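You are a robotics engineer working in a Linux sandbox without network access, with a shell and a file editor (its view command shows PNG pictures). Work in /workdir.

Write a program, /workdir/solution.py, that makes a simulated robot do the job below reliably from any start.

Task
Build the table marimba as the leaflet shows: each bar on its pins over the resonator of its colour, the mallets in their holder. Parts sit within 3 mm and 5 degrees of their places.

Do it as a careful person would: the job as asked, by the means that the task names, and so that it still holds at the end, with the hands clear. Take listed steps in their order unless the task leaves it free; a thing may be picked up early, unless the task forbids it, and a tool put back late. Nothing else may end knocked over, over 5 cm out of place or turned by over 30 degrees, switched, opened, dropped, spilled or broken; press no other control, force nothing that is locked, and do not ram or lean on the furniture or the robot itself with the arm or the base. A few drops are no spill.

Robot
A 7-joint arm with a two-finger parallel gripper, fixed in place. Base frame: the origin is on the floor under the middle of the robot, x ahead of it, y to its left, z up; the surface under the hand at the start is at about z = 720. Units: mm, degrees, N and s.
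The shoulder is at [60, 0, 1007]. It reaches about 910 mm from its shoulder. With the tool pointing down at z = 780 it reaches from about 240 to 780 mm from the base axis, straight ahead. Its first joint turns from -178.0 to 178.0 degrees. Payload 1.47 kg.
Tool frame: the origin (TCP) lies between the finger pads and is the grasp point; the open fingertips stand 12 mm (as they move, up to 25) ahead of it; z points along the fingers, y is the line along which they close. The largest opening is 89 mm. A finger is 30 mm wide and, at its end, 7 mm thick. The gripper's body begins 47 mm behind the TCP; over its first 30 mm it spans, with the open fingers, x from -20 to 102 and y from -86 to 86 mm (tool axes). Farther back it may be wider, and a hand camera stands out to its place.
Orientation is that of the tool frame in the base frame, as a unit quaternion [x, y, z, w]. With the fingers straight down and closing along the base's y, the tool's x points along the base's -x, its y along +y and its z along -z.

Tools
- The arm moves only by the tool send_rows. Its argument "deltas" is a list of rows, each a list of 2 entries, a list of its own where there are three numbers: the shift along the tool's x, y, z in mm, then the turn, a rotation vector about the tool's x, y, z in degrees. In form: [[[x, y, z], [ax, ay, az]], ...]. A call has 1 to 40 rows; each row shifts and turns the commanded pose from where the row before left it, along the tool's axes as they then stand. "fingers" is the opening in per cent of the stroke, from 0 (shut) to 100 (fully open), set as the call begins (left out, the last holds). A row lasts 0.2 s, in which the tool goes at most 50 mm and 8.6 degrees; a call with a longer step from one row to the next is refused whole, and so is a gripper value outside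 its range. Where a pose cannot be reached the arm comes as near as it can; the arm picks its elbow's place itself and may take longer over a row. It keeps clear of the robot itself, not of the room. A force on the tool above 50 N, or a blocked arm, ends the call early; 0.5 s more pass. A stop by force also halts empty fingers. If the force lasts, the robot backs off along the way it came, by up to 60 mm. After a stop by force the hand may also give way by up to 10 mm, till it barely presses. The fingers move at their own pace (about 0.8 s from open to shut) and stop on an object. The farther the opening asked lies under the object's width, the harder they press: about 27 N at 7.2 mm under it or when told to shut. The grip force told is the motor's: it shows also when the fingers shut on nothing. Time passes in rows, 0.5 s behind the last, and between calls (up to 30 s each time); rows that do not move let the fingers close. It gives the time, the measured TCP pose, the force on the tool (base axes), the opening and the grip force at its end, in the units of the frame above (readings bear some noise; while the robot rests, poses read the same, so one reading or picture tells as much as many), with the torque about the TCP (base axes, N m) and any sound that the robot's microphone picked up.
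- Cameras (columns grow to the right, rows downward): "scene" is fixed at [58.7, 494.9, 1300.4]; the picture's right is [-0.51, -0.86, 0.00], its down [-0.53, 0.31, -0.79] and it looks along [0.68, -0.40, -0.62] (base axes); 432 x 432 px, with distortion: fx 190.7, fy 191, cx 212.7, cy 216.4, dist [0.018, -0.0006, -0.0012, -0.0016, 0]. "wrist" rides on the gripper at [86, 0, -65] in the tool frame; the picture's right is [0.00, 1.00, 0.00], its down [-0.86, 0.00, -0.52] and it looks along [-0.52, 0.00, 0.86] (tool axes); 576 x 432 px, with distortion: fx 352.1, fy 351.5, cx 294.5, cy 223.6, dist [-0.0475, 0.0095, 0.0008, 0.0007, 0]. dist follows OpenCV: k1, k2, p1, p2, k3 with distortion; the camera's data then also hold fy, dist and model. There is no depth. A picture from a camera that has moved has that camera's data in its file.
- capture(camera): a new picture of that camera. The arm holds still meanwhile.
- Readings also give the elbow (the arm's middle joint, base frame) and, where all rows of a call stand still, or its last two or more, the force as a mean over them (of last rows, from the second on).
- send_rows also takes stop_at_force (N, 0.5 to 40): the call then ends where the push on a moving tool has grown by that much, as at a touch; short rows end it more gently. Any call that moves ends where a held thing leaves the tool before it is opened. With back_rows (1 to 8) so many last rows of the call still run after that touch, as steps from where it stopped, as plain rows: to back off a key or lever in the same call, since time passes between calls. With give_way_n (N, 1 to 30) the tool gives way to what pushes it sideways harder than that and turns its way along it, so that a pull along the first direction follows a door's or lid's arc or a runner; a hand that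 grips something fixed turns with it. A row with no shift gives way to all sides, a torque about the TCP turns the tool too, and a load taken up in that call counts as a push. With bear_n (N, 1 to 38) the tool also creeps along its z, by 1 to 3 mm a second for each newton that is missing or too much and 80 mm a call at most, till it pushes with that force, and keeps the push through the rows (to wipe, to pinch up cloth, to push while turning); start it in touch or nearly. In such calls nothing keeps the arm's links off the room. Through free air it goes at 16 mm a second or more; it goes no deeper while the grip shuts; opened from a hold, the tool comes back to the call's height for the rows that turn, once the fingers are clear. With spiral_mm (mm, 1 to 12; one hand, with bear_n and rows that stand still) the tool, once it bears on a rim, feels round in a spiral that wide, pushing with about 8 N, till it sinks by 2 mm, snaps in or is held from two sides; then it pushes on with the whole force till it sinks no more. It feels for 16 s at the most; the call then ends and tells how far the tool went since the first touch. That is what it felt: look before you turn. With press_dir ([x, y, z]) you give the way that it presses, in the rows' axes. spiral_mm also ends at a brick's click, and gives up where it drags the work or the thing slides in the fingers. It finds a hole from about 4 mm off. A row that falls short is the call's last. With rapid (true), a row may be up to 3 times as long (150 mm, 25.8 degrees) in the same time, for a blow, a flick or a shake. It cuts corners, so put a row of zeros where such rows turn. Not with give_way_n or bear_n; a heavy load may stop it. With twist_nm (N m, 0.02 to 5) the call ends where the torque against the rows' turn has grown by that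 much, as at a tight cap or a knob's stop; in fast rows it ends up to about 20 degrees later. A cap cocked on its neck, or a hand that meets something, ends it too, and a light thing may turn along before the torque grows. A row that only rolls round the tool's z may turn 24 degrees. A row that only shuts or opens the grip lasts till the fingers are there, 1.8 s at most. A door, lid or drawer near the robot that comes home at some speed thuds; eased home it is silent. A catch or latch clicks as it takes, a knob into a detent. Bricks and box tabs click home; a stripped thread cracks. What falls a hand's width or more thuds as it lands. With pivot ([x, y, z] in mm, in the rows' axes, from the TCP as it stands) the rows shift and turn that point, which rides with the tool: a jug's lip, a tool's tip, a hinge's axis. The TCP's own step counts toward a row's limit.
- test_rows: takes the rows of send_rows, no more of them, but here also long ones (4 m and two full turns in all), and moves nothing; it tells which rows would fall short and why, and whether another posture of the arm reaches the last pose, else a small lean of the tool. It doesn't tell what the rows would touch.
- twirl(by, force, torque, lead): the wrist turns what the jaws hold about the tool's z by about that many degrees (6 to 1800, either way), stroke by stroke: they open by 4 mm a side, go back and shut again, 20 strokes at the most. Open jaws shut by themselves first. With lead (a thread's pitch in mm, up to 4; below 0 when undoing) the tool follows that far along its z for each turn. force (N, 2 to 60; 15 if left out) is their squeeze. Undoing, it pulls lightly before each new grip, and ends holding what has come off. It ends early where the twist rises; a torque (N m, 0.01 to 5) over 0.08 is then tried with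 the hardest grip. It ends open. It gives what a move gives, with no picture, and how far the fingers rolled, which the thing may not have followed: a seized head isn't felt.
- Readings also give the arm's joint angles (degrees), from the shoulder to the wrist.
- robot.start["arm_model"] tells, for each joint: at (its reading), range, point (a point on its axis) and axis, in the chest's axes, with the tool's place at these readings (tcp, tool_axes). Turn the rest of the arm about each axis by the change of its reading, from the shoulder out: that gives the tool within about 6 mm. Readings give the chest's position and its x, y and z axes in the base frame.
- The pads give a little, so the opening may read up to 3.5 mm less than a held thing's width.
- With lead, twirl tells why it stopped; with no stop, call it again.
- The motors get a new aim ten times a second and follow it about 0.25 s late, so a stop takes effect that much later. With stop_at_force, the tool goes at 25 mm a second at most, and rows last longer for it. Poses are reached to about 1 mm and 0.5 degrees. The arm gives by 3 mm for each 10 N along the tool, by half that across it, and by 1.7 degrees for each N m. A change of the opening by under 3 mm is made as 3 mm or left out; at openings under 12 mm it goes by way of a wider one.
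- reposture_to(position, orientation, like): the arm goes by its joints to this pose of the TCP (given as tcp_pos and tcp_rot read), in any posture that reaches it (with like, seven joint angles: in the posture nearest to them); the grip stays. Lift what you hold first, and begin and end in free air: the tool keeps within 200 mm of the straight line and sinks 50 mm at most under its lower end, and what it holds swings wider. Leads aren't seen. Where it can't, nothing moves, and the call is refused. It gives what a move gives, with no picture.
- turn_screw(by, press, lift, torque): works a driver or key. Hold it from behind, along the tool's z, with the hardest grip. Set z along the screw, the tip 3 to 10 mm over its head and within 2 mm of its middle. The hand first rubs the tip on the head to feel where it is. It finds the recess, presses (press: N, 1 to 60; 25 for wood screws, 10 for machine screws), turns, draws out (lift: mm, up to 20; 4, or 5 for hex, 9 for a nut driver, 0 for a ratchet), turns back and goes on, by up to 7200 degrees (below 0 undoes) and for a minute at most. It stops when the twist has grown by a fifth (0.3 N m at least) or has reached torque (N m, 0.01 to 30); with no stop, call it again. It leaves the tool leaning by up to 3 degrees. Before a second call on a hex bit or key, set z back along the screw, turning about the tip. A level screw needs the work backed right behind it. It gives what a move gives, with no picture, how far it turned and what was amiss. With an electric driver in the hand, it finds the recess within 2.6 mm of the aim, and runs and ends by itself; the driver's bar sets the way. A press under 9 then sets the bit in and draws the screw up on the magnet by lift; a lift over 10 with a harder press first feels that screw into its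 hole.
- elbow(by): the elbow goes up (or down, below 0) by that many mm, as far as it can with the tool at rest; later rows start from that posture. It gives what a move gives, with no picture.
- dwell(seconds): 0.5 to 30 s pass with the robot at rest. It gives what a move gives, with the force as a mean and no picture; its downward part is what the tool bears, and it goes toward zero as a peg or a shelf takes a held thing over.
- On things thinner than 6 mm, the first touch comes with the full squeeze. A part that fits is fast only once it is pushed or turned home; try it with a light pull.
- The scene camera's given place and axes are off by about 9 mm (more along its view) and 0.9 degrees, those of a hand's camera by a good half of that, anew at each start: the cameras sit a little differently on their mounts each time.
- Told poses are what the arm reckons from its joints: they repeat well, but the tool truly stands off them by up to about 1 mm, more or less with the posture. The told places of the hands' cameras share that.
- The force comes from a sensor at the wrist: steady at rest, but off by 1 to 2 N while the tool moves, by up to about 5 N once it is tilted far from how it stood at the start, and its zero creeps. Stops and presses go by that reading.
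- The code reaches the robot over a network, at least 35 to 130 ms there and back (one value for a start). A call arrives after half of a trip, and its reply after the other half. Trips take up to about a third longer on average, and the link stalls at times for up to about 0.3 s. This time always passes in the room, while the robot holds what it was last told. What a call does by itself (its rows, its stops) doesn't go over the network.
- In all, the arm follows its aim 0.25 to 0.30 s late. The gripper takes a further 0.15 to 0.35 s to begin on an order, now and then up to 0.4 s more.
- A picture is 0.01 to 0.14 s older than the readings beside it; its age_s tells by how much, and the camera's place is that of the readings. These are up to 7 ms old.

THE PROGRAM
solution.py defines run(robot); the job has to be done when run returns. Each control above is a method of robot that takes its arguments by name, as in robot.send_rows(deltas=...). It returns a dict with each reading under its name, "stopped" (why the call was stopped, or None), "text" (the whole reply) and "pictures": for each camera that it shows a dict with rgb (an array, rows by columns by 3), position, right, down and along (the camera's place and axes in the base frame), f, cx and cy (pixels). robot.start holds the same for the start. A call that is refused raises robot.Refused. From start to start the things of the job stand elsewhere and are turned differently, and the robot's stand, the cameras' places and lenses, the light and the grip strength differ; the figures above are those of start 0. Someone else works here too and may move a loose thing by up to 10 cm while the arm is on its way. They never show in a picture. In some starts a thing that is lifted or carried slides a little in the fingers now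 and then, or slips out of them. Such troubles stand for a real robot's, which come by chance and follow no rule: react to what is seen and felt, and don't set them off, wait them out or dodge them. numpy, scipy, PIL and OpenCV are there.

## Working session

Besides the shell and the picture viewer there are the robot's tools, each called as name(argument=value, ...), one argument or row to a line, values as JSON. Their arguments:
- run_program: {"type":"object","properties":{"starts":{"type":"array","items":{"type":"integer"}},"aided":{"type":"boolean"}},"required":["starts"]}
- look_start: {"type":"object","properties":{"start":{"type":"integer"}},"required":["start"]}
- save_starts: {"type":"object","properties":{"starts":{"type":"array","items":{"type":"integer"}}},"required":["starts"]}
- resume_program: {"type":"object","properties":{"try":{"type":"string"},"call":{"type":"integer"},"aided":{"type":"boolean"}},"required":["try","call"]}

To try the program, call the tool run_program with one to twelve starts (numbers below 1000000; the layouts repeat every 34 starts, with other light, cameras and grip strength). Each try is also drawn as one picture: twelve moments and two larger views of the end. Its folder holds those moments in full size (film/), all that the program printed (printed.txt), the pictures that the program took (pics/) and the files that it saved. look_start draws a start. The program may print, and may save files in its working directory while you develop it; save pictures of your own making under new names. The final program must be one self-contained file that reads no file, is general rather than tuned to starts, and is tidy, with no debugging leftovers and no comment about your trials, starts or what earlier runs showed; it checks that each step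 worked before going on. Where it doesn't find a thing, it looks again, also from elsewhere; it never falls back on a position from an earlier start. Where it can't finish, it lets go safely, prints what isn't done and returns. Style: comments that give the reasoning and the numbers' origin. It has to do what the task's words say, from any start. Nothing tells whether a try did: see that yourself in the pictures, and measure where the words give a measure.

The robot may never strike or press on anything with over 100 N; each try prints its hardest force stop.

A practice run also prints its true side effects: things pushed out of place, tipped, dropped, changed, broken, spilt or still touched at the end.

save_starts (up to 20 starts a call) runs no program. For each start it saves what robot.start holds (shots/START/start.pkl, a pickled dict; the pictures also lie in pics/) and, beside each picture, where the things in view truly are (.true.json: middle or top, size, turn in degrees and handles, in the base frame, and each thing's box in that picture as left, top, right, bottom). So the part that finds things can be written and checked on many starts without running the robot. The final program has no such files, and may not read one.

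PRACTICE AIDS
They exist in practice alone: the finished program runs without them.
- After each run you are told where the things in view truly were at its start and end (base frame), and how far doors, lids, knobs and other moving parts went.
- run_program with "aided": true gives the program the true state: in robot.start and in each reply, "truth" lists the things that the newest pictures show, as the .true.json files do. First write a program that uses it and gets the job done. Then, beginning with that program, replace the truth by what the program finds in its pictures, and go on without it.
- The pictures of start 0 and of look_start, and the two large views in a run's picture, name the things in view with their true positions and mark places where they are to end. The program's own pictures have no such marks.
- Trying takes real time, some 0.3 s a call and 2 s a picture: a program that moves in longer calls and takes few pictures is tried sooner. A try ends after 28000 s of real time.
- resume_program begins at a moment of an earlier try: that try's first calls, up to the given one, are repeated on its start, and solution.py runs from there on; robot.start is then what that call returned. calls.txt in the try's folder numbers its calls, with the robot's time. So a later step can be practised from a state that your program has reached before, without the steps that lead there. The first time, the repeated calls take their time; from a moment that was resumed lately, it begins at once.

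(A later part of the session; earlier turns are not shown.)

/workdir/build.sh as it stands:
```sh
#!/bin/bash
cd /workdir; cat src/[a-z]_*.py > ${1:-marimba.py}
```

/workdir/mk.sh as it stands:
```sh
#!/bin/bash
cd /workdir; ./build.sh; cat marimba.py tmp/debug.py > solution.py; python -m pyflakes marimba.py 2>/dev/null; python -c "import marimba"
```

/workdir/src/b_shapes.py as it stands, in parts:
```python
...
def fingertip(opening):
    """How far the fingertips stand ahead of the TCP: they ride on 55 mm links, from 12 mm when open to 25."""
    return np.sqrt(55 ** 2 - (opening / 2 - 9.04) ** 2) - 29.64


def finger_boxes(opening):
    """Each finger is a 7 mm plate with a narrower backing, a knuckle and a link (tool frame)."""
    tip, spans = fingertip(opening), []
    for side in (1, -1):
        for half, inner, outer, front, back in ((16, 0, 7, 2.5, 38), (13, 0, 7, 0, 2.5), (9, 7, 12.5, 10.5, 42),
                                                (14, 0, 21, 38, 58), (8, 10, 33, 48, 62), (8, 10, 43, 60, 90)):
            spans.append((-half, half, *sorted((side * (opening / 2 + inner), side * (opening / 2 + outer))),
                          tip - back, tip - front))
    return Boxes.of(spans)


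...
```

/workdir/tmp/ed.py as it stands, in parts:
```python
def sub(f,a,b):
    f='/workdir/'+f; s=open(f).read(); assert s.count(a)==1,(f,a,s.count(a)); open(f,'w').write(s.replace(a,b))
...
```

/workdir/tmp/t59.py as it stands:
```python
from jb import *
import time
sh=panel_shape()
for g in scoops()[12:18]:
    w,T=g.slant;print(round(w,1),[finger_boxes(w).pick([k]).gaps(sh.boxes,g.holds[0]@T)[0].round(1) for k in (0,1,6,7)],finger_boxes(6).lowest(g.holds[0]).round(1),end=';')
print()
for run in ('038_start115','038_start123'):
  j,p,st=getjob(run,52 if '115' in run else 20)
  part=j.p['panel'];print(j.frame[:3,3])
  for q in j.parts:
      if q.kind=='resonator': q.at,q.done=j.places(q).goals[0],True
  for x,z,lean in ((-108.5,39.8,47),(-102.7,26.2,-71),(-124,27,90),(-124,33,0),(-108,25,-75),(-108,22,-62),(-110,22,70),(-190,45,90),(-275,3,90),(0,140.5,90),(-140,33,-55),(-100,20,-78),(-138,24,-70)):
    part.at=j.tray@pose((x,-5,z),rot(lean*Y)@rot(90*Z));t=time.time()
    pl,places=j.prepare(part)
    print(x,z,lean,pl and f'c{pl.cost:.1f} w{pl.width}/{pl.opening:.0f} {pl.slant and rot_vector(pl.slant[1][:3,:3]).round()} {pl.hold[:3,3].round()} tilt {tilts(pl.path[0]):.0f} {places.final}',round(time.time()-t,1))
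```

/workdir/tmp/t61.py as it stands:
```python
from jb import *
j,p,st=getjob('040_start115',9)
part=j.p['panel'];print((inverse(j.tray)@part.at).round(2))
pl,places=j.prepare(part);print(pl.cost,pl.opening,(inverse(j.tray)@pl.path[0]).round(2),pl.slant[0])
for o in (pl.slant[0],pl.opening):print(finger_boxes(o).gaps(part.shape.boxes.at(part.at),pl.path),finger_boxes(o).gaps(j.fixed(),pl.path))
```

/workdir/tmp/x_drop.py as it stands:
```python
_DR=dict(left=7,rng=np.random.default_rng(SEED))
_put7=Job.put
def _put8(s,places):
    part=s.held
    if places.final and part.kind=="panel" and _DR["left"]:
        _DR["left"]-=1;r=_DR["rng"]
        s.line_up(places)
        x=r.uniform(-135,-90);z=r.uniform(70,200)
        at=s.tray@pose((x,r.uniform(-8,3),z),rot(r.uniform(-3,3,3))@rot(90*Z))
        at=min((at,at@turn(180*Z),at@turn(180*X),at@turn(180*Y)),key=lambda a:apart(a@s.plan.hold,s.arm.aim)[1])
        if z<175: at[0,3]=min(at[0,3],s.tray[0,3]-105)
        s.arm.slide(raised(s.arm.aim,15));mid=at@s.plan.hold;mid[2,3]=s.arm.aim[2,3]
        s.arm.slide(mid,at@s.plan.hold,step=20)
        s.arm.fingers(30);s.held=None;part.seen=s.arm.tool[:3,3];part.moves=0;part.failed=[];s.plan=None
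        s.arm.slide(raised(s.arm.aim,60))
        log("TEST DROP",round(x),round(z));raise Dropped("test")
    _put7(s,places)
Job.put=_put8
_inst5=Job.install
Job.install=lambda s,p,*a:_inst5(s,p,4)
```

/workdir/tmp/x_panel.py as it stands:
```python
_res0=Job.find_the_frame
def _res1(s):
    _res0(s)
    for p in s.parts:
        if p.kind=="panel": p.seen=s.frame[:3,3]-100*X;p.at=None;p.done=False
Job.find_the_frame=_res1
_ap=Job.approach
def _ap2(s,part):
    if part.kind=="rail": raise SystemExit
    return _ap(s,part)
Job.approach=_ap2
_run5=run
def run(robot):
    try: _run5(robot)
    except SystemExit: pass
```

```bash
cd /workdir; grep "FELT" runs/041_start115/log.txt | cut -c1-420
```

```text
[435]   FELT [ -0.64   0.75 -18.79] tool-axes dF dT [-0.1  -1.68 -2.84 -0.2  -0.01  0.01] at [[0.04, 1.0, 0.08, -86.13], [1.0, -0.03, -0.05, -4.46], [-0.05, 0.08, -1.0, 77.8]] stopped in row 7: the force on the tool changed by as much as was asked; the commanded pose now lies on the row's line, as far along as the tool got
[472]   FELT [ -0.31  -0.09 -17.49] tool-axes dF dT [ 0.36  1.64 -1.83  0.18  0.01  0.03] at [[-0.04, -1.0, 0.08, -86.58], [-1.0, 0.04, -0.05, -3.57], [0.05, -0.08, -1.0, 76.7]] stopped in row 7: the force on the tool changed by as much as was asked; the commanded pose now lies on the row's line, as far along as the tool got
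[511]   FELT [  0.03  -0.07 -13.45] tool-axes dF dT [ 0.1   1.4  -1.22  0.16 -0.01 -0.01] at [[-0.03, -1.0, 0.09, -88.29], [-1.0, 0.03, -0.05, -48.92], [0.05, -0.09, -1.0, 75.1]] stopped in row 8: the force on the tool changed by as much as was asked; the commanded pose now lies on the row's line, as far along as the tool got
[552]   FELT [ -0.05   0.43 -16.24] tool-axes dF dT [-0.22 -1.29 -1.39 -0.15  0.01  0.01] at [[0.04, 1.0, 0.08, -87.4], [1.0, -0.03, -0.05, -48.97], [-0.05, 0.08, -1.0, 77.2]] stopped in row 7: the force on the tool changed by as much as was asked; the commanded pose now lies on the row's line, as far along as the tool got
[589]   FELT [ -0.23   0.51 -22.34] tool-axes dF dT [-0.14 -0.04 -0.8  -0.02 -0.01  0.02] at [[0.04, 1.0, 0.07, -85.01], [1.0, -0.03, -0.05, 41.22], [-0.05, 0.07, -1.0, 79.0]] stopped in row 6: the force on the tool changed by as much as was asked; the commanded pose now lies on the row's line, as far along as the tool got
[628]   FELT [  0.25   0.12 -18.35] tool-axes dF dT [ 0.83 -1.37 -0.48 -0.07 -0.04 -0.05] at [[0.01, 1.0, 0.08, -87.35], [0.96, -0.03, 0.29, -27.69], [0.29, 0.07, -0.96, 79.9]] stopped in row 7: the force on the tool changed by as much as was asked; the commanded pose now lies on the row's line, as far along as the tool got
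```

```bash
cd /workdir/tmp; export OMP_NUM_THREADS=1 OPENBLAS_NUM_THREADS=1; cat > e1.py <<'E'
from ed import *
sub('src/b_shapes.py','''    """Each finger is a 7 mm plate with a narrower backing, a knuckle and a link (tool frame)."""
    tip, spans = fingertip(opening), []
''','''    """Each finger is a 7 mm plate with a narrower backing, a knuckle and a link (tool frame).

    The link is bent, so its elbow goes in less than the finger does: it is 86 mm out when open and 52 when shut.
    """
    tip, elbow, spans = fingertip(opening), 52 - opening / 9, []
''')
sub('src/b_shapes.py','(8, 10, 43, 60, 90)','(8, 10, elbow, 60, 90)')
E
python e1.py; cd ..; ./mk.sh; cd tmp; python t61.py; python t59.py 2>&1 | tail -30; cd ..; python tmp/res.py 038_start115 46 tmp/x_.py
```

```text
[[  0.04  -0.72   0.69 -90.77]
 [  1.     0.06   0.01  -5.97]
 [ -0.05   0.69   0.72  35.99]
 [  0.     0.     0.     1.  ]]
8.81478763199037 46.12682836633281 [[  0.05  -0.97   0.24 -91.06]
 [ -0.96   0.02   0.28  -0.89]
 [ -0.28  -0.25  -0.93  61.46]
 [  0.     0.     0.     1.  ]] 32.12682836633281
[-0.05  5.56 25.   25.    9.35 25.  ] [13.29 17.72 25.   25.   11.67 25.  ]
[ 4.75 12.18 25.   25.   15.97 25.  ] [ 7.84 12.77 25.   25.   10.14 20.44]
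26.7 [np.float64(1.8), np.float64(-0.1), np.float64(-0.0), np.float64(10.0)] 8.0;26.7 [np.float64(0.9), np.float64(-0.0), np.float64(-0.0), np.float64(3.5)] 8.0;26.7 [np.float64(0.9), np.float64(-0.1), np.float64(-0.0), np.float64(3.5)] 8.0;26.7 [np.float64(-0.0), np.float64(10.0), np.float64(1.8), np.float64(-0.1)] 8.0;26.7 [np.float64(-0.0), np.float64(3.5), np.float64(0.9), np.float64(-0.0)] 8.0;26.7 [np.float64(-0.0), np.float64(3.5), np.float64(0.9), np.float64(-0.1)] 8.0;
[574.85 -33.93 719.8 ]
-108.5 39.8 47 c5.5 w6/41 [48.  0. -0.] [-0.  0. 33.] tilt 1 True 0.8
-102.7 26.2 -71 c9.0 w6/46 [-55.   0.  20.] [ 4.  0. 39.] tilt 24 True 0.8
-124 27 90 c4.5 w48/62 None [22. 21.  0.] tilt 0 False 0.6
-124 33 0 c0.9 w6/20 None [-4.  0. 25.] tilt 10 True 1.1
-108 25 -75 c10.6 w6/46 [-55.   0.  20.] [-18.   0.  39.] tilt 26 True 0.8
-108 22 -62 c7.4 w6/46 [-58.   0.   0.] [-0.  0. 36.] tilt 4 True 0.7
-110 22 70 c16.3 w6/43 [61.  0. 22.] [64.  0. 42.] tilt 21 True 0.4
-190 45 90 c9.8 w6/50 [65.  0. -0.] [-22.   0.  39.] tilt 25 True 0.4
-275 3 90 None 0.3
0 140.5 90 c8.8 w6/50 [65.  0. -0.] [-0.  0. 39.] tilt 25 True 0.4
-140 33 -55 c8.4 w6/46 [-58.   0.   0.] [-22.   0.  36.] tilt 3 True 0.3
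-100 20 -78 c12.2 w6/50 [-61.  -0.  22.] [ 4.  0. 42.] tilt 24 True 0.5
-138 24 -70 None 0.3
[474.57  65.04 719.22]
-108.5 39.8 47 c5.6 w6/41 [-48.   0.   0.] [ 0. -0. 33.] tilt 1 True 0.8
-102.7 26.2 -71 c9.0 w6/46 [ 55.   0. -20.] [-4.  0. 39.] tilt 24 True 1.0
-124 27 90 c4.9 w48/62 None [22. 21.  0.] tilt 0 False 1.8
-124 33 0 c1.0 w6/20 None [ 4.  0. 25.] tilt 10 True 1.1
-108 25 -75 c10.5 w6/46 [ 55.   0. -20.] [18.  0. 39.] tilt 26 True 1.0
-108 22 -62 c8.1 w6/50 [65.  0. -0.] [ 0. -0. 39.] tilt 3 True 1.0
-110 22 70 None 0.4
-190 45 90 c9.9 w6/50 [-65.   0.   0.] [22. -0. 39.] tilt 25 True 0.4
-275 3 90 None 0.4
0 140.5 90 c8.7 w6/50 [-65.   0.   0.] [ 0. -0. 39.] tilt 25 True 0.4
-140 33 -55 c8.6 w6/46 [58.  0. -0.] [22. -0. 36.] tilt 3 True 0.3
-100 20 -78 c12.2 w6/50 [ 61.  -0. -22.] [-4.  0. 42.] tilt 24 True 0.5
-138 24 -70 None 0.2
038_start115 call 200
```

resume_program(
  try="038_start115",
  call=200,
)

```text
start 115: the program ran to its end; ended at 763 s after 218 calls; force stops 0; side effects: none; picture: runs/042_start115/film.png
truly, at the start (base frame, mm): red resonator middle [673.0, 253.0, 742.0], turned 117.0 degrees; red marimba bar middle [443.0, -350.0, 742.0], turned -90.0 degrees; orange resonator middle [656.0, -400.0, 777.0], turned -70.0 degrees; orange marimba bar middle [443.0, 205.0, 742.0], turned -90.0 degrees; yellow resonator middle [590.0, 370.0, 773.0], turned -90.0 degrees; yellow marimba bar middle [443.0, 315.0, 742.0], turned -90.0 degrees; green resonator middle [500.0, -400.0, 769.0], turned -83.0 degrees; green marimba bar middle [443.0, -295.0, 742.0], turned -90.0 degrees; teal resonator middle [654.0, 193.0, 765.0], turned -67.0 degrees; teal marimba bar middle [460.0, 418.0, 737.0], turned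 -144.0 degrees; blue resonator middle [590.0, -350.0, 761.0], turned -90.0 degrees; blue marimba bar middle [355.0, -407.0, 736.0], turned -99.0 degrees; purple resonator middle [643.0, 371.0, 757.0], turned -112.0 degrees; purple marimba bar middle [443.0, 260.0, 742.0], turned -90.0 degrees; inlaid front panel middle [451.0, -40.0, 753.0], turned -90.0 degrees; pin rail middle [407.0, -40.0, 745.0], turned -90.0 degrees
truly, at the end (base frame, mm): red resonator middle [576.0, 100.0, 805.0], turned 0.0 degrees; red marimba bar middle [443.0, -350.0, 742.0], turned -90.0 degrees; orange resonator middle [575.0, 55.0, 809.0], turned 0.0 degrees; orange marimba bar middle [443.0, 205.0, 742.0], turned -90.0 degrees; yellow resonator middle [575.0, 10.0, 813.0], turned 0.0 degrees; yellow marimba bar middle [443.0, 315.0, 742.0], turned -90.0 degrees; green resonator middle [576.0, -35.0, 817.0], turned 90.0 degrees; green marimba bar middle [443.0, -295.0, 742.0], turned -90.0 degrees; teal resonator middle [576.0, -80.0, 821.0], turned 180.0 degrees; teal marimba bar middle [460.0, 418.0, 737.0], turned -144.0 degrees; blue resonator middle [576.0, -125.0, 825.0], turned -180.0 degrees; blue marimba bar middle [355.0, -407.0, 736.0], turned -99.0 degrees; purple resonator middle [576.0, -170.0, 829.0], turned 90.0 degrees; purple marimba bar middle [443.0, 260.0, 742.0], turned -90.0 degrees; inlaid front panel middle [510.0, -35.0, 820.0], turned -90.0 degrees; pin rail middle [406.0, -40.0, 745.0], turned -90.0 degrees
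panel: test
panel: test
panel: test
panel: test
panel: test
panel: test
panel: test
```

```bash
cd /workdir; grep -v "swing\|  pic" runs/042_start115/log.txt | grep "PANEL\|TEST\|!\|FELT\|took\|RUBB" | cut -c1-160; cat tmp/x_panel.py <(sed 's/SEED/2/' tmp/x_drop.py) > tmp/x_.py; python tmp/res.py 038_start115 46 tmp/x_.py
```

```text
[377] PANEL [466. -44. 759.] cost 5.5 w6/41S tilt 1/0 drop 0 final True hold [-0.    0.   33.03]
[399]   took: width 6.1 27.4 F [0.0, 0.2, -0.8]
[408] TEST DROP -112 194
[420] PANEL [483. -40. 742.] cost 12.5 w6/50S tilt 25/20 drop 0 final True hold [18.34  0.   41.96]
[442]   took: width 6.1 27.0 F [0.4, -0.1, -0.6]
[452] TEST DROP -98 123
[464] PANEL [470. -37. 753.] cost 0.9 w6/20 tilt 10/10 drop 0 final True hold [ 4.35  0.   24.65]
[482]   took: width 6.1 27.1 F [0.2, -0.1, -0.6]
[491] TEST DROP -120 172
[502] PANEL [432. -40. 747.] cost 9.6 w6/50S tilt 17/0 drop 0 final True hold [ 22.     0.   -39.03]
[524]   took: width 6.1 27.2 F [0.2, -0.2, -0.9]
[535] TEST DROP -126 104
[586] PANEL [449. -36. 768.] cost 0.9 w6/20 tilt 10/10 drop 0 final True hold [-4.35  0.   24.65]
[608]   took: width 6.1 27.5 F [0.2, 0.0, -0.6]
[619] TEST DROP -92 164
[630] PANEL [484. -36. 750.] cost 5.9 w6/33S tilt 6/0 drop 0 final True hold [  0.     0.   -33.03]
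[651]   took: width 6.1 27.2 F [0.3, -0.2, -0.6]
[663] TEST DROP -112 85
[676] PANEL [463. -36. 763.] cost 0.9 w6/20 tilt 3/0 drop 0 final True hold [ 0.    0.   25.03]
[694]   took: width 6.1 27.2 F [0.3, 0.1, -0.8]
[705] TEST DROP -133 139
[716] PANEL [462. -39. 762.] cost 0.9 w6/20 tilt 3/0 drop 0 final True hold [ 0.    0.   25.03]
[733]   took: width 6.1 27.2 F [0.2, 0.0, -0.8]
038_start115 call 200
```

resume_program(
  try="038_start115",
  call=200,
)

```text
start 115: the program ran to its end; ended at 777 s after 225 calls; force stops 0; side effects: none; picture: runs/043_start115/film.png
truly, at the start (base frame, mm): red resonator middle [673.0, 253.0, 742.0], turned 117.0 degrees; red marimba bar middle [443.0, -350.0, 742.0], turned -90.0 degrees; orange resonator middle [656.0, -400.0, 777.0], turned -70.0 degrees; orange marimba bar middle [443.0, 205.0, 742.0], turned -90.0 degrees; yellow resonator middle [590.0, 370.0, 773.0], turned -90.0 degrees; yellow marimba bar middle [443.0, 315.0, 742.0], turned -90.0 degrees; green resonator middle [500.0, -400.0, 769.0], turned -83.0 degrees; green marimba bar middle [443.0, -295.0, 742.0], turned -90.0 degrees; teal resonator middle [654.0, 193.0, 765.0], turned -67.0 degrees; teal marimba bar middle [460.0, 418.0, 737.0], turned -144.0 degrees; blue resonator middle [590.0, -350.0, 761.0], turned -90.0 degrees; blue marimba bar middle [355.0, -407.0, 736.0], turned -99.0 degrees; purple resonator middle [643.0, 371.0, 757.0], turned -112.0 degrees; purple marimba bar middle [443.0, 260.0, 742.0], turned -90.0 degrees; inlaid front panel middle [451.0, -40.0, 753.0], turned -90.0 degrees; pin rail middle [407.0, -40.0, 745.0], turned -90.0 degrees
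truly, at the end (base frame, mm): red resonator middle [576.0, 100.0, 805.0], turned 0.0 degrees; red marimba bar middle [443.0, -350.0, 742.0], turned -90.0 degrees; orange resonator middle [575.0, 55.0, 809.0], turned 0.0 degrees; orange marimba bar middle [443.0, 205.0, 742.0], turned -90.0 degrees; yellow resonator middle [576.0, 10.0, 813.0], turned 0.0 degrees; yellow marimba bar middle [443.0, 315.0, 742.0], turned -90.0 degrees; green resonator middle [576.0, -35.0, 817.0], turned 90.0 degrees; green marimba bar middle [443.0, -295.0, 742.0], turned -90.0 degrees; teal resonator middle [576.0, -80.0, 821.0], turned 180.0 degrees; teal marimba bar middle [460.0, 418.0, 737.0], turned -144.0 degrees; blue resonator middle [576.0, -125.0, 825.0], turned -180.0 degrees; blue marimba bar middle [355.0, -407.0, 736.0], turned -99.0 degrees; purple resonator middle [576.0, -170.0, 829.0], turned 90.0 degrees; purple marimba bar middle [443.0, 260.0, 742.0], turned -90.0 degrees; inlaid front panel middle [510.0, -35.0, 820.0], turned -90.0 degrees; pin rail middle [407.0, -40.0, 745.0], turned -90.0 degrees
panel: test
panel: test
panel: test
panel: test
panel: test
panel: test
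panel: test
```

```bash
cd /workdir; grep -v "swing\|  pic" runs/043_start115/log.txt | grep "PANEL\|!\|FELT\|RUBB" | cut -c1-120; ./mk.sh; rm -rf tmp/src_044; cp -r src tmp/src_044; tail -5 solution.py; du -sh runs; df -h . | tail -1
```

```text
[377] PANEL [466. -43. 759.] cost 5.5 w6/41S tilt 1/0 drop 0 final True hold [-0.    0.   33.03]
[422] PANEL [471. -35. 746.] cost 9.1 w6/46S tilt 24/20 drop 0 final True hold [18.34  0.   38.96]
[468] PANEL [448. -38. 761.] cost 0.9 w6/20 tilt 7/10 drop 0 final True hold [-4.35  0.   24.65]
[517] PANEL [459. -37. 768.] cost 0.9 w6/20 tilt 10/10 drop 0 final True hold [ 4.35  0.   24.65]
[560] PANEL [458. -39. 759.] cost 0.9 w6/20 tilt 12/10 drop 0 final True hold [-4.35  0.   24.65]
[636] PANEL [451. -43. 763.] cost 0.8 w6/20 tilt 6/0 drop 0 final True hold [ 0.    0.   25.03]
[684] PANEL [451. -28. 755.] cost 0.8 w6/20 tilt 4/0 drop 0 final True hold [ 0.    0.   25.03]
[726] PANEL [480. -34. 747.] cost 7.0 w6/41S tilt 8/0 drop 0 final True hold [ 22.     0.   -33.03]
    if k.get("feel") == 5 and not r:
        d = (self.wrench - w) @ self.tool[:3, :3]
        if apart(self.tool, t[-1])[0] > 4: log("  FELT", apply(inverse(t[-1]), self.tool[:3, 3]), "tool-axes dF dT", d.ravel(), "at", (inverse(_S["job"].frame) @ self.tool)[:3].round(2).tolist(), self.reading["stopped"][:200])
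    return r
Arm.slide = _slide
7.6G	runs
/dev/vda        252G  9.1G   73G  12% /
```

run_program(
  starts=[125,126,127,128,129,130,131,132,133,134,135,142],
)

```text
start 125: the program ran to its end; ended at 752 s after 464 calls; force stops 0; side effects: none; picture: runs/044_start125/film.png
truly, at the start (base frame, mm): red resonator middle [633.0, 314.0, 743.0], turned 9.0 degrees; red marimba bar middle [443.0, -300.0, 742.0], turned -90.0 degrees; orange resonator middle [654.0, -318.0, 777.0], turned 59.0 degrees; orange marimba bar middle [443.0, 255.0, 742.0], turned -90.0 degrees; yellow resonator middle [590.0, 420.0, 773.0], turned -90.0 degrees; yellow marimba bar middle [443.0, 365.0, 742.0], turned -90.0 degrees; green resonator middle [590.0, -355.0, 769.0], turned -90.0 degrees; green marimba bar middle [478.0, -251.0, 742.0], turned -95.0 degrees; teal resonator middle [632.0, 239.0, 765.0], turned -13.0 degrees; teal marimba bar middle [434.0, 459.0, 737.0], turned 124.0 degrees; blue resonator middle [638.0, -368.0, 761.0], turned -90.0 degrees; blue marimba bar middle [443.0, -355.0, 742.0], turned -90.0 degrees; purple resonator middle [669.0, 521.0, 734.0], turned -109.0 degrees; purple marimba bar middle [443.0, 310.0, 742.0], turned -90.0 degrees; inlaid front panel middle [451.0, 10.0, 753.0], turned -90.0 degrees; pin rail middle [407.0, 10.0, 745.0], turned -90.0 degrees
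truly, at the end (base frame, mm): red resonator middle [576.0, 150.0, 805.0], turned 0.0 degrees; red marimba bar middle [577.0, 150.0, 870.0], turned -90.0 degrees; orange resonator middle [576.0, 105.0, 809.0], turned 90.0 degrees; orange marimba bar middle [575.0, 105.0, 870.0], turned -90.0 degrees; yellow marimba bar middle [576.0, 60.0, 870.0], turned -90.0 degrees; green resonator middle [575.0, 15.0, 817.0], turned 90.0 degrees; green marimba bar middle [576.0, 15.0, 870.0], turned -90.0 degrees; teal resonator middle [575.0, -30.0, 821.0], turned 180.0 degrees; teal marimba bar middle [575.0, -30.0, 870.0], turned 90.0 degrees; blue resonator middle [575.0, -75.0, 825.0], turned -90.0 degrees; blue marimba bar middle [576.0, -75.0, 870.0], turned -90.0 degrees; purple resonator middle [575.0, -120.0, 829.0], turned -90.0 degrees; purple marimba bar middle [576.0, -120.0, 870.0], turned -90.0 degrees; inlaid front panel middle [510.0, 15.0, 820.0], turned -90.0 degrees; pin rail middle [616.0, 15.0, 866.0], turned -93.0 degrees; marimba mallet middle [601.0, -181.0, 857.0], turned -91.0 degrees
The marimba is built.

start 126: the program ran to its end; ended at 717 s after 425 calls; force stops 0; side effects: none; picture: runs/044_start126/film.png
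truly, at the start (base frame, mm): red resonator middle [712.0, 272.0, 743.0], turned -175.0 degrees; red marimba bar middle [479.0, -351.0, 742.0], turned 99.0 degrees; orange resonator middle [640.0, -295.0, 777.0], turned -90.0 degrees; orange marimba bar middle [444.0, 218.0, 742.0], turned 60.0 degrees; yellow resonator middle [732.0, 376.0, 773.0], turned -68.0 degrees; yellow marimba bar middle [493.0, 315.0, 742.0], turned -90.0 degrees; green resonator middle [599.0, -354.0, 769.0], turned 149.0 degrees; green marimba bar middle [493.0, -295.0, 742.0], turned -90.0 degrees; teal resonator middle [725.0, 194.0, 765.0], turned 107.0 degrees; teal marimba bar middle [435.0, 445.0, 726.0], turned 118.0 degrees; blue resonator middle [704.0, -332.0, 761.0], turned 171.0 degrees; blue marimba bar middle [461.0, -425.0, 741.0], turned 81.0 degrees; purple resonator middle [640.0, 315.0, 757.0], turned -90.0 degrees; purple marimba bar middle [609.0, 429.0, 726.0], turned 83.0 degrees; inlaid front panel middle [501.0, -40.0, 753.0], turned -90.0 degrees; pin rail middle [457.0, -40.0, 745.0], turned -90.0 degrees
truly, at the end (base frame, mm): red marimba bar middle [625.0, 100.0, 870.0], turned 90.0 degrees; orange marimba bar middle [626.0, 55.0, 870.0], turned 90.0 degrees; yellow marimba bar middle [625.0, 10.0, 870.0], turned -90.0 degrees; green resonator middle [625.0, -35.0, 817.0], turned 90.0 degrees; green marimba bar middle [626.0, -35.0, 870.0], turned -90.0 degrees; teal resonator middle [625.0, -81.0, 821.0], turned 0.0 degrees; teal marimba bar middle [625.0, -80.0, 870.0], turned 90.0 degrees; blue resonator middle [625.0, -125.0, 825.0], turned 90.0 degrees; blue marimba bar middle [625.0, -125.0, 870.0], turned -90.0 degrees; purple resonator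 middle [625.0, -170.0, 829.0], turned -180.0 degrees; purple marimba bar middle [626.0, -171.0, 870.0], turned 90.0 degrees; inlaid front panel middle [559.0, -36.0, 820.0], turned -90.0 degrees; pin rail middle [665.0, -35.0, 866.0], turned 87.0 degrees; marimba mallet middle [599.0, -234.0, 857.0], turned -92.0 degrees; pin rail middle [585.0, -35.0, 866.0], turned -87.0 degrees; marimba mallet middle [648.0, -234.0, 857.0], turned 0.0 degrees
The marimba is built.

start 127: the program ran to its end; ended at 678 s after 406 calls; force stops 0; side effects: none; picture: runs/044_start127/film.png
truly, at the start (base frame, mm): red resonator middle [590.0, 310.0, 781.0], turned -90.0 degrees; red marimba bar middle [443.0, -300.0, 742.0], turned -90.0 degrees; orange resonator middle [590.0, -245.0, 777.0], turned -90.0 degrees; orange marimba bar middle [443.0, 255.0, 742.0], turned -90.0 degrees; yellow resonator middle [654.0, 393.0, 773.0], turned 148.0 degrees; yellow marimba bar middle [491.0, 494.0, 726.0], turned -94.0 degrees; green resonator middle [590.0, -355.0, 769.0], turned -90.0 degrees; green marimba bar middle [443.0, -245.0, 742.0], turned -90.0 degrees; teal resonator middle [683.0, 315.0, 765.0], turned -41.0 degrees; teal marimba bar middle [381.0, 462.0, 734.0], turned -5.0 degrees; blue resonator middle [653.0, -266.0, 761.0], turned -156.0 degrees; blue marimba bar middle [372.0, -386.0, 735.0], turned 65.0 degrees; purple resonator middle [590.0, 365.0, 757.0], turned -90.0 degrees; purple marimba bar middle [445.0, 339.0, 742.0], turned -120.0 degrees; inlaid front panel middle [451.0, 10.0, 753.0], turned -90.0 degrees; pin rail middle [407.0, 10.0, 745.0], turned -90.0 degrees
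truly, at the end (base frame, mm): red resonator middle [576.0, 150.0, 805.0], turned 0.0 degrees; red marimba bar middle [577.0, 150.0, 870.0], turned -90.0 degrees; orange marimba bar middle [575.0, 105.0, 870.0], turned -90.0 degrees; yellow marimba bar middle [577.0, 61.0, 870.0], turned -90.0 degrees; green resonator middle [576.0, 15.0, 817.0], turned 90.0 degrees; green marimba bar middle [576.0, 15.0, 870.0], turned -90.0 degrees; teal resonator middle [576.0, -31.0, 821.0], turned 180.0 degrees; teal marimba bar middle [576.0, -30.0, 870.0], turned -90.0 degrees; blue resonator middle [575.0, -76.0, 825.0], turned -180.0 degrees; blue marimba bar middle [576.0, -75.0, 870.0], turned 90.0 degrees; purple resonator middle [575.0, -120.0, 829.0], turned -180.0 degrees; purple marimba bar middle [576.0, -120.0, 870.0], turned -90.0 degrees; inlaid front panel middle [510.0, 15.0, 820.0], turned -90.0 degrees; pin rail middle [536.0, 14.0, 866.0], turned 93.0 degrees; marimba mallet middle [550.0, -180.0, 857.0], turned -29.0 degrees; pin rail middle [616.0, 16.0, 866.0], turned -93.0 degrees
The marimba is built.

start 128: the program ran to its end; ended at 748 s after 453 calls; force stops 0; side effects: none; picture: runs/044_start128/film.png
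truly, at the start (base frame, mm): red resonator middle [540.0, 410.0, 781.0], turned -90.0 degrees; red marimba bar middle [393.0, -200.0, 742.0], turned -90.0 degrees; orange resonator middle [603.0, -167.0, 777.0], turned -104.0 degrees; orange marimba bar middle [393.0, 355.0, 742.0], turned -90.0 degrees; yellow resonator middle [540.0, 520.0, 773.0], turned -90.0 degrees; yellow marimba bar middle [393.0, 465.0, 742.0], turned -90.0 degrees; green resonator middle [613.0, -224.0, 769.0], turned 143.0 degrees; green marimba bar middle [393.0, -145.0, 742.0], turned -90.0 degrees; teal resonator middle [603.0, 371.0, 765.0], turned 36.0 degrees; teal marimba bar middle [455.0, 564.0, 737.0], turned -20.0 degrees; blue resonator middle [494.0, -261.0, 761.0], turned 88.0 degrees; blue marimba bar middle [393.0, -255.0, 742.0], turned -90.0 degrees; purple resonator middle [615.0, 528.0, 757.0], turned 53.0 degrees; purple marimba bar middle [345.0, 417.0, 742.0], turned -89.0 degrees; inlaid front panel middle [401.0, 110.0, 753.0], turned -90.0 degrees; pin rail middle [357.0, 110.0, 745.0], turned -90.0 degrees
truly, at the end (base frame, mm): red resonator middle [526.0, 250.0, 805.0], turned 0.0 degrees; red marimba bar middle [526.0, 250.0, 870.0], turned -90.0 degrees; orange resonator middle [526.0, 205.0, 809.0], turned -90.0 degrees; orange marimba bar middle [525.0, 205.0, 870.0], turned -90.0 degrees; yellow resonator middle [525.0, 160.0, 813.0], turned -90.0 degrees; yellow marimba bar middle [526.0, 160.0, 870.0], turned -90.0 degrees; green resonator middle [526.0, 115.0, 817.0], turned -90.0 degrees; green marimba bar middle [526.0, 115.0, 870.0], turned -90.0 degrees; teal resonator middle [525.0, 70.0, 821.0], turned 90.0 degrees; teal marimba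 bar middle [526.0, 70.0, 870.0], turned -90.0 degrees; blue resonator middle [525.0, 25.0, 825.0], turned 90.0 degrees; blue marimba bar middle [526.0, 25.0, 870.0], turned -90.0 degrees; purple resonator middle [526.0, -21.0, 829.0], turned 90.0 degrees; purple marimba bar middle [525.0, -20.0, 870.0], turned -90.0 degrees; inlaid front panel middle [460.0, 116.0, 820.0], turned -90.0 degrees; pin rail middle [565.0, 115.0, 866.0], turned -93.0 degrees
orange resonator: the orange resonator slipped out of the fingers
purple bar: the purple bar slipped out of the fingers
purple bar: the purple bar slipped out of the fingers
The marimba is built.

start 129: the program ran to its end; ended at 1278 s after 641 calls; force stops 0; side effects: none; picture: runs/044_start129/film.png
truly, at the start (base frame, mm): red resonator middle [507.0, 209.0, 748.0], turned 1.0 degrees; red marimba bar middle [343.0, -300.0, 742.0], turned -90.0 degrees; orange resonator middle [542.0, -250.0, 777.0], turned -129.0 degrees; orange marimba bar middle [343.0, 255.0, 742.0], turned -90.0 degrees; yellow resonator middle [568.0, 431.0, 773.0], turned 172.0 degrees; yellow marimba bar middle [335.0, 490.0, 726.0], turned -101.0 degrees; green resonator middle [449.0, -365.0, 769.0], turned 43.0 degrees; green marimba bar middle [343.0, -245.0, 742.0], turned -90.0 degrees; teal resonator middle [553.0, 284.0, 765.0], turned -7.0 degrees; teal marimba bar middle [343.0, 420.0, 742.0], turned -90.0 degrees; blue resonator middle [534.0, -325.0, 761.0], turned -179.0 degrees; blue marimba bar middle [343.0, -355.0, 742.0], turned -90.0 degrees; purple resonator middle [490.0, 365.0, 757.0], turned -90.0 degrees; purple marimba bar middle [292.0, 345.0, 742.0], turned -110.0 degrees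; inlaid front panel middle [351.0, 10.0, 753.0], turned -90.0 degrees; pin rail middle [307.0, 10.0, 745.0], turned -90.0 degrees
truly, at the end (base frame, mm): red resonator middle [474.0, 150.0, 805.0], turned -90.0 degrees; red marimba bar middle [343.0, -300.0, 742.0], turned -90.0 degrees; orange resonator middle [475.0, 105.0, 809.0], turned -90.0 degrees; orange marimba bar middle [343.0, 255.0, 742.0], turned -90.0 degrees; yellow resonator middle [475.0, 60.0, 813.0], turned 180.0 degrees; yellow marimba bar middle [335.0, 490.0, 726.0], turned -101.0 degrees; green resonator middle [475.0, 15.0, 817.0], turned -90.0 degrees; green marimba bar middle [343.0, -245.0, 742.0], turned -90.0 degrees; teal resonator middle [474.0, -29.0, 821.0], turned -90.0 degrees; teal marimba bar middle [343.0, 420.0, 742.0], turned -90.0 degrees; blue resonator middle [475.0, -75.0, 825.0], turned 90.0 degrees; blue marimba bar middle [343.0, -355.0, 742.0], turned -90.0 degrees; purple resonator middle [475.0, -119.0, 829.0], turned 180.0 degrees; purple marimba bar middle [292.0, 345.0, 742.0], turned -110.0 degrees; inlaid front panel middle [428.0, 0.0, 802.0], turned 89.0 degrees; pin rail middle [307.0, 10.0, 745.0], turned -90.0 degrees
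panel: the panel slipped out of the fingers
panel: the panel did not stay in its place
panel: the panel is not to be seen
panel: the panel is not to be seen
panel: the panel is not to be seen
panel: the panel is not to be seen
panel: the panel is not to be seen
Stopped: a step of the leaflet could not be finished
Not done: panel, rail, rail, red bar, orange bar, yellow bar, green bar, teal bar, blue bar, purple bar, mallet, mallet

start 130: the program ran to its end; ended at 681 s after 406 calls; force stops 0; side effects: none; picture: runs/044_start130/film.png
truly, at the start (base frame, mm): red resonator middle [590.0, 360.0, 781.0], turned -90.0 degrees; red marimba bar middle [443.0, -250.0, 742.0], turned -90.0 degrees; orange resonator middle [656.0, -237.0, 777.0], turned -42.0 degrees; orange marimba bar middle [443.0, 305.0, 742.0], turned -90.0 degrees; yellow resonator middle [590.0, 470.0, 773.0], turned -90.0 degrees; yellow marimba bar middle [443.0, 415.0, 742.0], turned -90.0 degrees; green resonator middle [642.0, -312.0, 769.0], turned -46.0 degrees; green marimba bar middle [443.0, -195.0, 742.0], turned -90.0 degrees; teal resonator middle [646.0, 318.0, 765.0], turned 95.0 degrees; teal marimba bar middle [413.0, 530.0, 731.0], turned 74.0 degrees; blue resonator middle [590.0, -250.0, 761.0], turned -90.0 degrees; blue marimba bar middle [443.0, -305.0, 742.0], turned -90.0 degrees; purple resonator middle [643.0, 496.0, 757.0], turned 140.0 degrees; purple marimba bar middle [443.0, 360.0, 742.0], turned -90.0 degrees; inlaid front panel middle [451.0, 60.0, 753.0], turned -90.0 degrees; pin rail middle [407.0, 60.0, 745.0], turned -90.0 degrees
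truly, at the end (base frame, mm): red marimba bar middle [575.0, 200.0, 870.0], turned -90.0 degrees; orange marimba bar middle [575.0, 155.0, 870.0], turned -90.0 degrees; yellow resonator middle [576.0, 110.0, 813.0], turned 0.0 degrees; yellow marimba bar middle [576.0, 110.0, 870.0], turned -90.0 degrees; green resonator middle [575.0, 65.0, 817.0], turned 0.0 degrees; green marimba bar middle [575.0, 65.0, 870.0], turned -90.0 degrees; teal resonator middle [575.0, 20.0, 821.0], turned 90.0 degrees; teal marimba bar middle [576.0, 20.0, 870.0], turned 90.0 degrees; blue resonator middle [575.0, -25.0, 825.0], turned 180.0 degrees; blue marimba bar middle [576.0, -25.0, 870.0], turned -90.0 degrees; purple resonator middle [575.0, -70.0, 829.0], turned 0.0 degrees; purple marimba bar middle [575.0, -70.0, 870.0], turned -90.0 degrees; inlaid front panel middle [510.0, 65.0, 820.0], turned -90.0 degrees; pin rail middle [536.0, 65.0, 866.0], turned -87.0 degrees; marimba mallet middle [550.0, -130.0, 857.0], turned 30.0 degrees; pin rail middle [616.0, 65.0, 866.0], turned -93.0 degrees
The marimba is built.

start 131: the program ran to its end; ended at 755 s after 451 calls; force stops 0; side effects: none; picture: runs/044_start131/film.png
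truly, at the start (base frame, mm): red resonator middle [613.0, 233.0, 772.0], turned -56.0 degrees; red marimba bar middle [443.0, -350.0, 742.0], turned -90.0 degrees; orange resonator middle [642.0, -291.0, 777.0], turned -17.0 degrees; orange marimba bar middle [374.0, 194.0, 739.0], turned 92.0 degrees; yellow resonator middle [653.0, 399.0, 773.0], turned -33.0 degrees; yellow marimba bar middle [443.0, 315.0, 742.0], turned -90.0 degrees; green resonator middle [527.0, -406.0, 769.0], turned -151.0 degrees; green marimba bar middle [443.0, -295.0, 742.0], turned -90.0 degrees; teal resonator middle [649.0, 195.0, 765.0], turned -107.0 degrees; teal marimba bar middle [372.0, 427.0, 736.0], turned -134.0 degrees; blue resonator middle [651.0, -369.0, 761.0], turned 137.0 degrees; blue marimba bar middle [422.0, -432.0, 740.0], turned 67.0 degrees; purple resonator middle [713.0, 136.0, 737.0], turned -94.0 degrees; purple marimba bar middle [443.0, 260.0, 742.0], turned -90.0 degrees; inlaid front panel middle [451.0, -40.0, 753.0], turned -90.0 degrees; pin rail middle [407.0, -40.0, 745.0], turned -90.0 degrees
truly, at the end (base frame, mm): red marimba bar middle [576.0, 100.0, 870.0], turned -90.0 degrees; orange marimba bar middle [575.0, 55.0, 870.0], turned 90.0 degrees; yellow resonator middle [575.0, 10.0, 813.0], turned 0.0 degrees; yellow marimba bar middle [576.0, 10.0, 870.0], turned -90.0 degrees; green resonator middle [575.0, -35.0, 817.0], turned 180.0 degrees; green marimba bar middle [576.0, -35.0, 870.0], turned -90.0 degrees; teal resonator middle [575.0, -80.0, 821.0], turned 90.0 degrees; teal marimba bar middle [575.0, -81.0, 870.0], turned 90.0 degrees; blue resonator middle [575.0, -125.0, 825.0], turned 90.0 degrees; blue marimba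 bar middle [575.0, -126.0, 870.0], turned -90.0 degrees; purple resonator middle [575.0, -171.0, 829.0], turned 90.0 degrees; purple marimba bar middle [575.0, -170.0, 870.0], turned -90.0 degrees; inlaid front panel middle [509.0, -35.0, 820.0], turned -90.0 degrees; pin rail middle [615.0, -35.0, 866.0], turned 86.0 degrees; marimba mallet middle [599.0, -234.0, 857.0], turned -63.0 degrees; pin rail middle [536.0, -36.0, 866.0], turned -87.0 degrees
The marimba is built.

start 132: the program ran to its end; ended at 709 s after 442 calls; force stops 0; side effects: none; picture: runs/044_start132/film.png
truly, at the start (base frame, mm): red resonator middle [640.0, 230.0, 743.0], turned -45.0 degrees; red marimba bar middle [443.0, -300.0, 742.0], turned -90.0 degrees; orange resonator middle [444.0, -386.0, 777.0], turned -31.0 degrees; orange marimba bar middle [443.0, 255.0, 742.0], turned -90.0 degrees; yellow resonator middle [590.0, 420.0, 773.0], turned -90.0 degrees; yellow marimba bar middle [509.0, 432.0, 735.0], turned 8.0 degrees; green resonator middle [348.0, -361.0, 769.0], turned 81.0 degrees; green marimba bar middle [443.0, -245.0, 742.0], turned -90.0 degrees; teal resonator middle [641.0, 328.0, 765.0], turned -43.0 degrees; teal marimba bar middle [404.0, 490.0, 731.0], turned 124.0 degrees; blue resonator middle [590.0, -300.0, 761.0], turned -90.0 degrees; blue marimba bar middle [660.0, -334.0, 735.0], turned -169.0 degrees; purple resonator middle [659.0, 388.0, 757.0], turned -164.0 degrees; purple marimba bar middle [443.0, 310.0, 742.0], turned -90.0 degrees; inlaid front panel middle [451.0, 10.0, 753.0], turned -90.0 degrees; pin rail middle [407.0, 10.0, 745.0], turned -90.0 degrees
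truly, at the end (base frame, mm): red resonator middle [575.0, 150.0, 805.0], turned 0.0 degrees; red marimba bar middle [574.0, 149.0, 870.0], turned -90.0 degrees; orange marimba bar middle [575.0, 105.0, 870.0], turned -90.0 degrees; yellow marimba bar middle [575.0, 60.0, 870.0], turned -90.0 degrees; green resonator middle [575.0, 14.0, 817.0], turned -180.0 degrees; green marimba bar middle [576.0, 15.0, 870.0], turned -90.0 degrees; teal resonator middle [575.0, -30.0, 821.0], turned -180.0 degrees; teal marimba bar middle [575.0, -31.0, 870.0], turned 90.0 degrees; blue resonator middle [575.0, -76.0, 825.0], turned -180.0 degrees; blue marimba bar middle [576.0, -75.0, 870.0], turned -90.0 degrees; purple resonator middle [575.0, -120.0, 829.0], turned 90.0 degrees; purple marimba bar middle [576.0, -120.0, 870.0], turned -90.0 degrees; inlaid front panel middle [509.0, 14.0, 820.0], turned -90.0 degrees; pin rail middle [615.0, 14.0, 866.0], turned -93.0 degrees; marimba mallet middle [601.0, -181.0, 857.0], turned -88.0 degrees; pin rail middle [535.0, 14.0, 866.0], turned -86.0 degrees
The marimba is built.

start 133: the program ran to its end; ended at 724 s after 419 calls; force stops 0; side effects: none; picture: runs/044_start133/film.png
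truly, at the start (base frame, mm): red resonator middle [540.0, 210.0, 781.0], turned -90.0 degrees; red marimba bar middle [393.0, -400.0, 742.0], turned -90.0 degrees; orange resonator middle [540.0, -345.0, 777.0], turned -90.0 degrees; orange marimba bar middle [393.0, 155.0, 742.0], turned -90.0 degrees; yellow resonator middle [612.0, 295.0, 773.0], turned 54.0 degrees; yellow marimba bar middle [393.0, 265.0, 742.0], turned -90.0 degrees; green resonator middle [601.0, -452.0, 769.0], turned -70.0 degrees; green marimba bar middle [393.0, -345.0, 742.0], turned -90.0 degrees; teal resonator middle [609.0, 156.0, 765.0], turned -24.0 degrees; teal marimba bar middle [406.0, 347.0, 740.0], turned -69.0 degrees; blue resonator middle [597.0, -380.0, 761.0], turned 99.0 degrees; blue marimba bar middle [378.0, -460.0, 742.0], turned -71.0 degrees; purple resonator middle [540.0, 265.0, 757.0], turned -90.0 degrees; purple marimba bar middle [335.0, 214.0, 741.0], turned 91.0 degrees; inlaid front panel middle [401.0, -90.0, 753.0], turned -90.0 degrees; pin rail middle [357.0, -90.0, 745.0], turned -90.0 degrees
truly, at the end (base frame, mm): red resonator middle [525.0, 50.0, 805.0], turned 0.0 degrees; red marimba bar middle [525.0, 50.0, 870.0], turned -90.0 degrees; orange resonator middle [525.0, 5.0, 809.0], turned 0.0 degrees; orange marimba bar middle [525.0, 5.0, 870.0], turned -90.0 degrees; yellow resonator middle [525.0, -40.0, 813.0], turned -90.0 degrees; yellow marimba bar middle [525.0, -40.0, 870.0], turned -90.0 degrees; green resonator middle [525.0, -85.0, 817.0], turned -180.0 degrees; green marimba bar middle [524.0, -85.0, 870.0], turned -90.0 degrees; teal resonator middle [525.0, -130.0, 821.0], turned -180.0 degrees; teal marimba bar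 middle [526.0, -131.0, 870.0], turned 90.0 degrees; blue resonator middle [525.0, -175.0, 825.0], turned 90.0 degrees; blue marimba bar middle [525.0, -175.0, 870.0], turned -90.0 degrees; purple resonator middle [525.0, -221.0, 829.0], turned -180.0 degrees; purple marimba bar middle [525.0, -220.0, 870.0], turned 90.0 degrees; inlaid front panel middle [459.0, -86.0, 820.0], turned -90.0 degrees; pin rail middle [485.0, -85.0, 866.0], turned -86.0 degrees
teal bar: the teal bar slipped out of the fingers
The marimba is built.

start 134: the program ran to its end; ended at 723 s after 425 calls; force stops 0; side effects: none; picture: runs/044_start134/film.png
truly, at the start (base frame, mm): red resonator middle [678.0, 325.0, 743.0], turned -105.0 degrees; red marimba bar middle [443.0, -250.0, 742.0], turned -90.0 degrees; orange resonator middle [331.0, -194.0, 768.0], turned -117.0 degrees; orange marimba bar middle [443.0, 293.0, 742.0], turned 100.0 degrees; yellow resonator middle [590.0, 470.0, 773.0], turned -90.0 degrees; yellow marimba bar middle [370.0, 537.0, 726.0], turned -61.0 degrees; green resonator middle [634.0, -330.0, 769.0], turned -169.0 degrees; green marimba bar middle [443.0, -195.0, 742.0], turned -90.0 degrees; teal resonator middle [590.0, 305.0, 765.0], turned -90.0 degrees; teal marimba bar middle [531.0, 521.0, 733.0], turned -14.0 degrees; blue resonator middle [662.0, -226.0, 761.0], turned 3.0 degrees; blue marimba bar middle [353.0, -314.0, 736.0], turned -109.0 degrees; purple resonator middle [677.0, 465.0, 757.0], turned 61.0 degrees; purple marimba bar middle [443.0, 360.0, 742.0], turned -90.0 degrees; inlaid front panel middle [451.0, 60.0, 753.0], turned -90.0 degrees; pin rail middle [407.0, 60.0, 745.0], turned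 -90.0 degrees
truly, at the end (base frame, mm): red resonator middle [575.0, 200.0, 805.0], turned 0.0 degrees; red marimba bar middle [575.0, 200.0, 870.0], turned -90.0 degrees; orange marimba bar middle [575.0, 155.0, 870.0], turned 90.0 degrees; yellow marimba bar middle [574.0, 110.0, 870.0], turned -90.0 degrees; green resonator middle [576.0, 65.0, 817.0], turned -90.0 degrees; green marimba bar middle [575.0, 66.0, 870.0], turned -90.0 degrees; teal resonator middle [575.0, 20.0, 821.0], turned -90.0 degrees; teal marimba bar middle [574.0, 20.0, 870.0], turned -90.0 degrees; blue resonator middle [576.0, -25.0, 825.0], turned -90.0 degrees; blue marimba bar middle [576.0, -25.0, 870.0], turned -90.0 degrees; purple resonator middle [575.0, -70.0, 829.0], turned -90.0 degrees; purple marimba bar middle [576.0, -70.0, 870.0], turned -90.0 degrees; inlaid front panel middle [510.0, 65.0, 820.0], turned -90.0 degrees; pin rail middle [535.0, 65.0, 866.0], turned -87.0 degrees; marimba mallet middle [600.0, -130.0, 857.0], turned 0.0 degrees; pin rail middle [615.0, 65.0, 866.0], turned -93.0 degrees
The marimba is built.

start 135: the program ran to its end; ended at 676 s after 406 calls; force stops 0; side effects: none; picture: runs/044_start135/film.png
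truly, at the start (base frame, mm): red resonator middle [590.0, 260.0, 781.0], turned -90.0 degrees; red marimba bar middle [443.0, -350.0, 742.0], turned -90.0 degrees; orange resonator middle [590.0, -295.0, 777.0], turned -90.0 degrees; orange marimba bar middle [443.0, 205.0, 742.0], turned -90.0 degrees; yellow resonator middle [677.0, 367.0, 773.0], turned -31.0 degrees; yellow marimba bar middle [443.0, 315.0, 742.0], turned -90.0 degrees; green resonator middle [649.0, -381.0, 769.0], turned 89.0 degrees; green marimba bar middle [443.0, -295.0, 742.0], turned -90.0 degrees; teal resonator middle [664.0, 208.0, 765.0], turned 76.0 degrees; teal marimba bar middle [451.0, 441.0, 731.0], turned -45.0 degrees; blue resonator middle [590.0, -350.0, 761.0], turned -90.0 degrees; blue marimba bar middle [443.0, -405.0, 742.0], turned -90.0 degrees; purple resonator middle [590.0, 315.0, 757.0], turned -90.0 degrees; purple marimba bar middle [443.0, 260.0, 742.0], turned -90.0 degrees; inlaid front panel middle [451.0, -40.0, 753.0], turned -90.0 degrees; pin rail middle [407.0, -40.0, 745.0], turned -90.0 degrees
truly, at the end (base frame, mm): red resonator middle [575.0, 100.0, 805.0], turned 0.0 degrees; red marimba bar middle [575.0, 100.0, 870.0], turned -90.0 degrees; orange marimba bar middle [575.0, 55.0, 870.0], turned -90.0 degrees; yellow marimba bar middle [574.0, 10.0, 870.0], turned -90.0 degrees; green resonator middle [575.0, -35.0, 817.0], turned 0.0 degrees; green marimba bar middle [576.0, -35.0, 870.0], turned -90.0 degrees; teal resonator middle [575.0, -80.0, 821.0], turned -90.0 degrees; teal marimba bar middle [575.0, -80.0, 870.0], turned -90.0 degrees; blue resonator middle [575.0, -126.0, 825.0], turned -180.0 degrees; blue marimba bar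 middle [575.0, -125.0, 870.0], turned -90.0 degrees; purple resonator middle [575.0, -171.0, 829.0], turned 180.0 degrees; purple marimba bar middle [575.0, -170.0, 870.0], turned -90.0 degrees; inlaid front panel middle [510.0, -35.0, 820.0], turned -90.0 degrees; pin rail middle [615.0, -36.0, 866.0], turned 87.0 degrees; marimba mallet middle [601.0, -231.0, 857.0], turned -90.0 degrees; pin rail middle [535.0, -34.0, 866.0], turned -87.0 degrees
The marimba is built.

start 142: the program ran to its end; ended at 835 s after 486 calls; force stops 0; side effects: none; picture: runs/044_start142/film.png
truly, at the start (base frame, mm): red resonator middle [490.0, 260.0, 781.0], turned -90.0 degrees; red marimba bar middle [343.0, -350.0, 742.0], turned -90.0 degrees; orange resonator middle [543.0, -303.0, 777.0], turned -171.0 degrees; orange marimba bar middle [360.0, 191.0, 742.0], turned -75.0 degrees; yellow resonator middle [537.0, 343.0, 773.0], turned 176.0 degrees; yellow marimba bar middle [286.0, 432.0, 736.0], turned -170.0 degrees; green resonator middle [568.0, -433.0, 769.0], turned 49.0 degrees; green marimba bar middle [343.0, -295.0, 742.0], turned -90.0 degrees; teal resonator middle [553.0, 221.0, 765.0], turned -152.0 degrees; teal marimba bar middle [372.0, 435.0, 735.0], turned 34.0 degrees; blue resonator middle [490.0, -350.0, 761.0], turned -90.0 degrees; blue marimba bar middle [308.0, -439.0, 739.0], turned -37.0 degrees; purple resonator middle [490.0, 315.0, 757.0], turned -90.0 degrees; purple marimba bar middle [343.0, 260.0, 742.0], turned -90.0 degrees; inlaid front panel middle [351.0, -40.0, 753.0], turned -90.0 degrees; pin rail middle [307.0, -40.0, 745.0], turned -90.0 degrees
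truly, at the end (base frame, mm): red resonator middle [476.0, 100.0, 805.0], turned 0.0 degrees; red marimba bar middle [477.0, 100.0, 870.0], turned -90.0 degrees; orange marimba bar middle [475.0, 55.0, 870.0], turned -90.0 degrees; yellow marimba bar middle [475.0, 10.0, 870.0], turned -90.0 degrees; green resonator middle [476.0, -35.0, 817.0], turned -90.0 degrees; green marimba bar middle [476.0, -34.0, 870.0], turned -90.0 degrees; teal resonator middle [476.0, -80.0, 821.0], turned 90.0 degrees; teal marimba bar middle [476.0, -80.0, 870.0], turned -90.0 degrees; blue resonator middle [476.0, -125.0, 825.0], turned -180.0 degrees; blue marimba bar middle [477.0, -125.0, 870.0], turned 90.0 degrees; purple resonator middle [476.0, -170.0, 829.0], turned 180.0 degrees; purple marimba bar middle [477.0, -170.0, 870.0], turned -90.0 degrees; inlaid front panel middle [410.0, -35.0, 820.0], turned -90.0 degrees; pin rail middle [436.0, -35.0, 866.0], turned -87.0 degrees; marimba mallet middle [450.0, -230.0, 857.0], turned -76.0 degrees; pin rail middle [516.0, -35.0, 866.0], turned 86.0 degrees
yellow bar: the yellow bar slipped out of the fingers
mallet: the mallet slipped out of the fingers
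The marimba is built.
```

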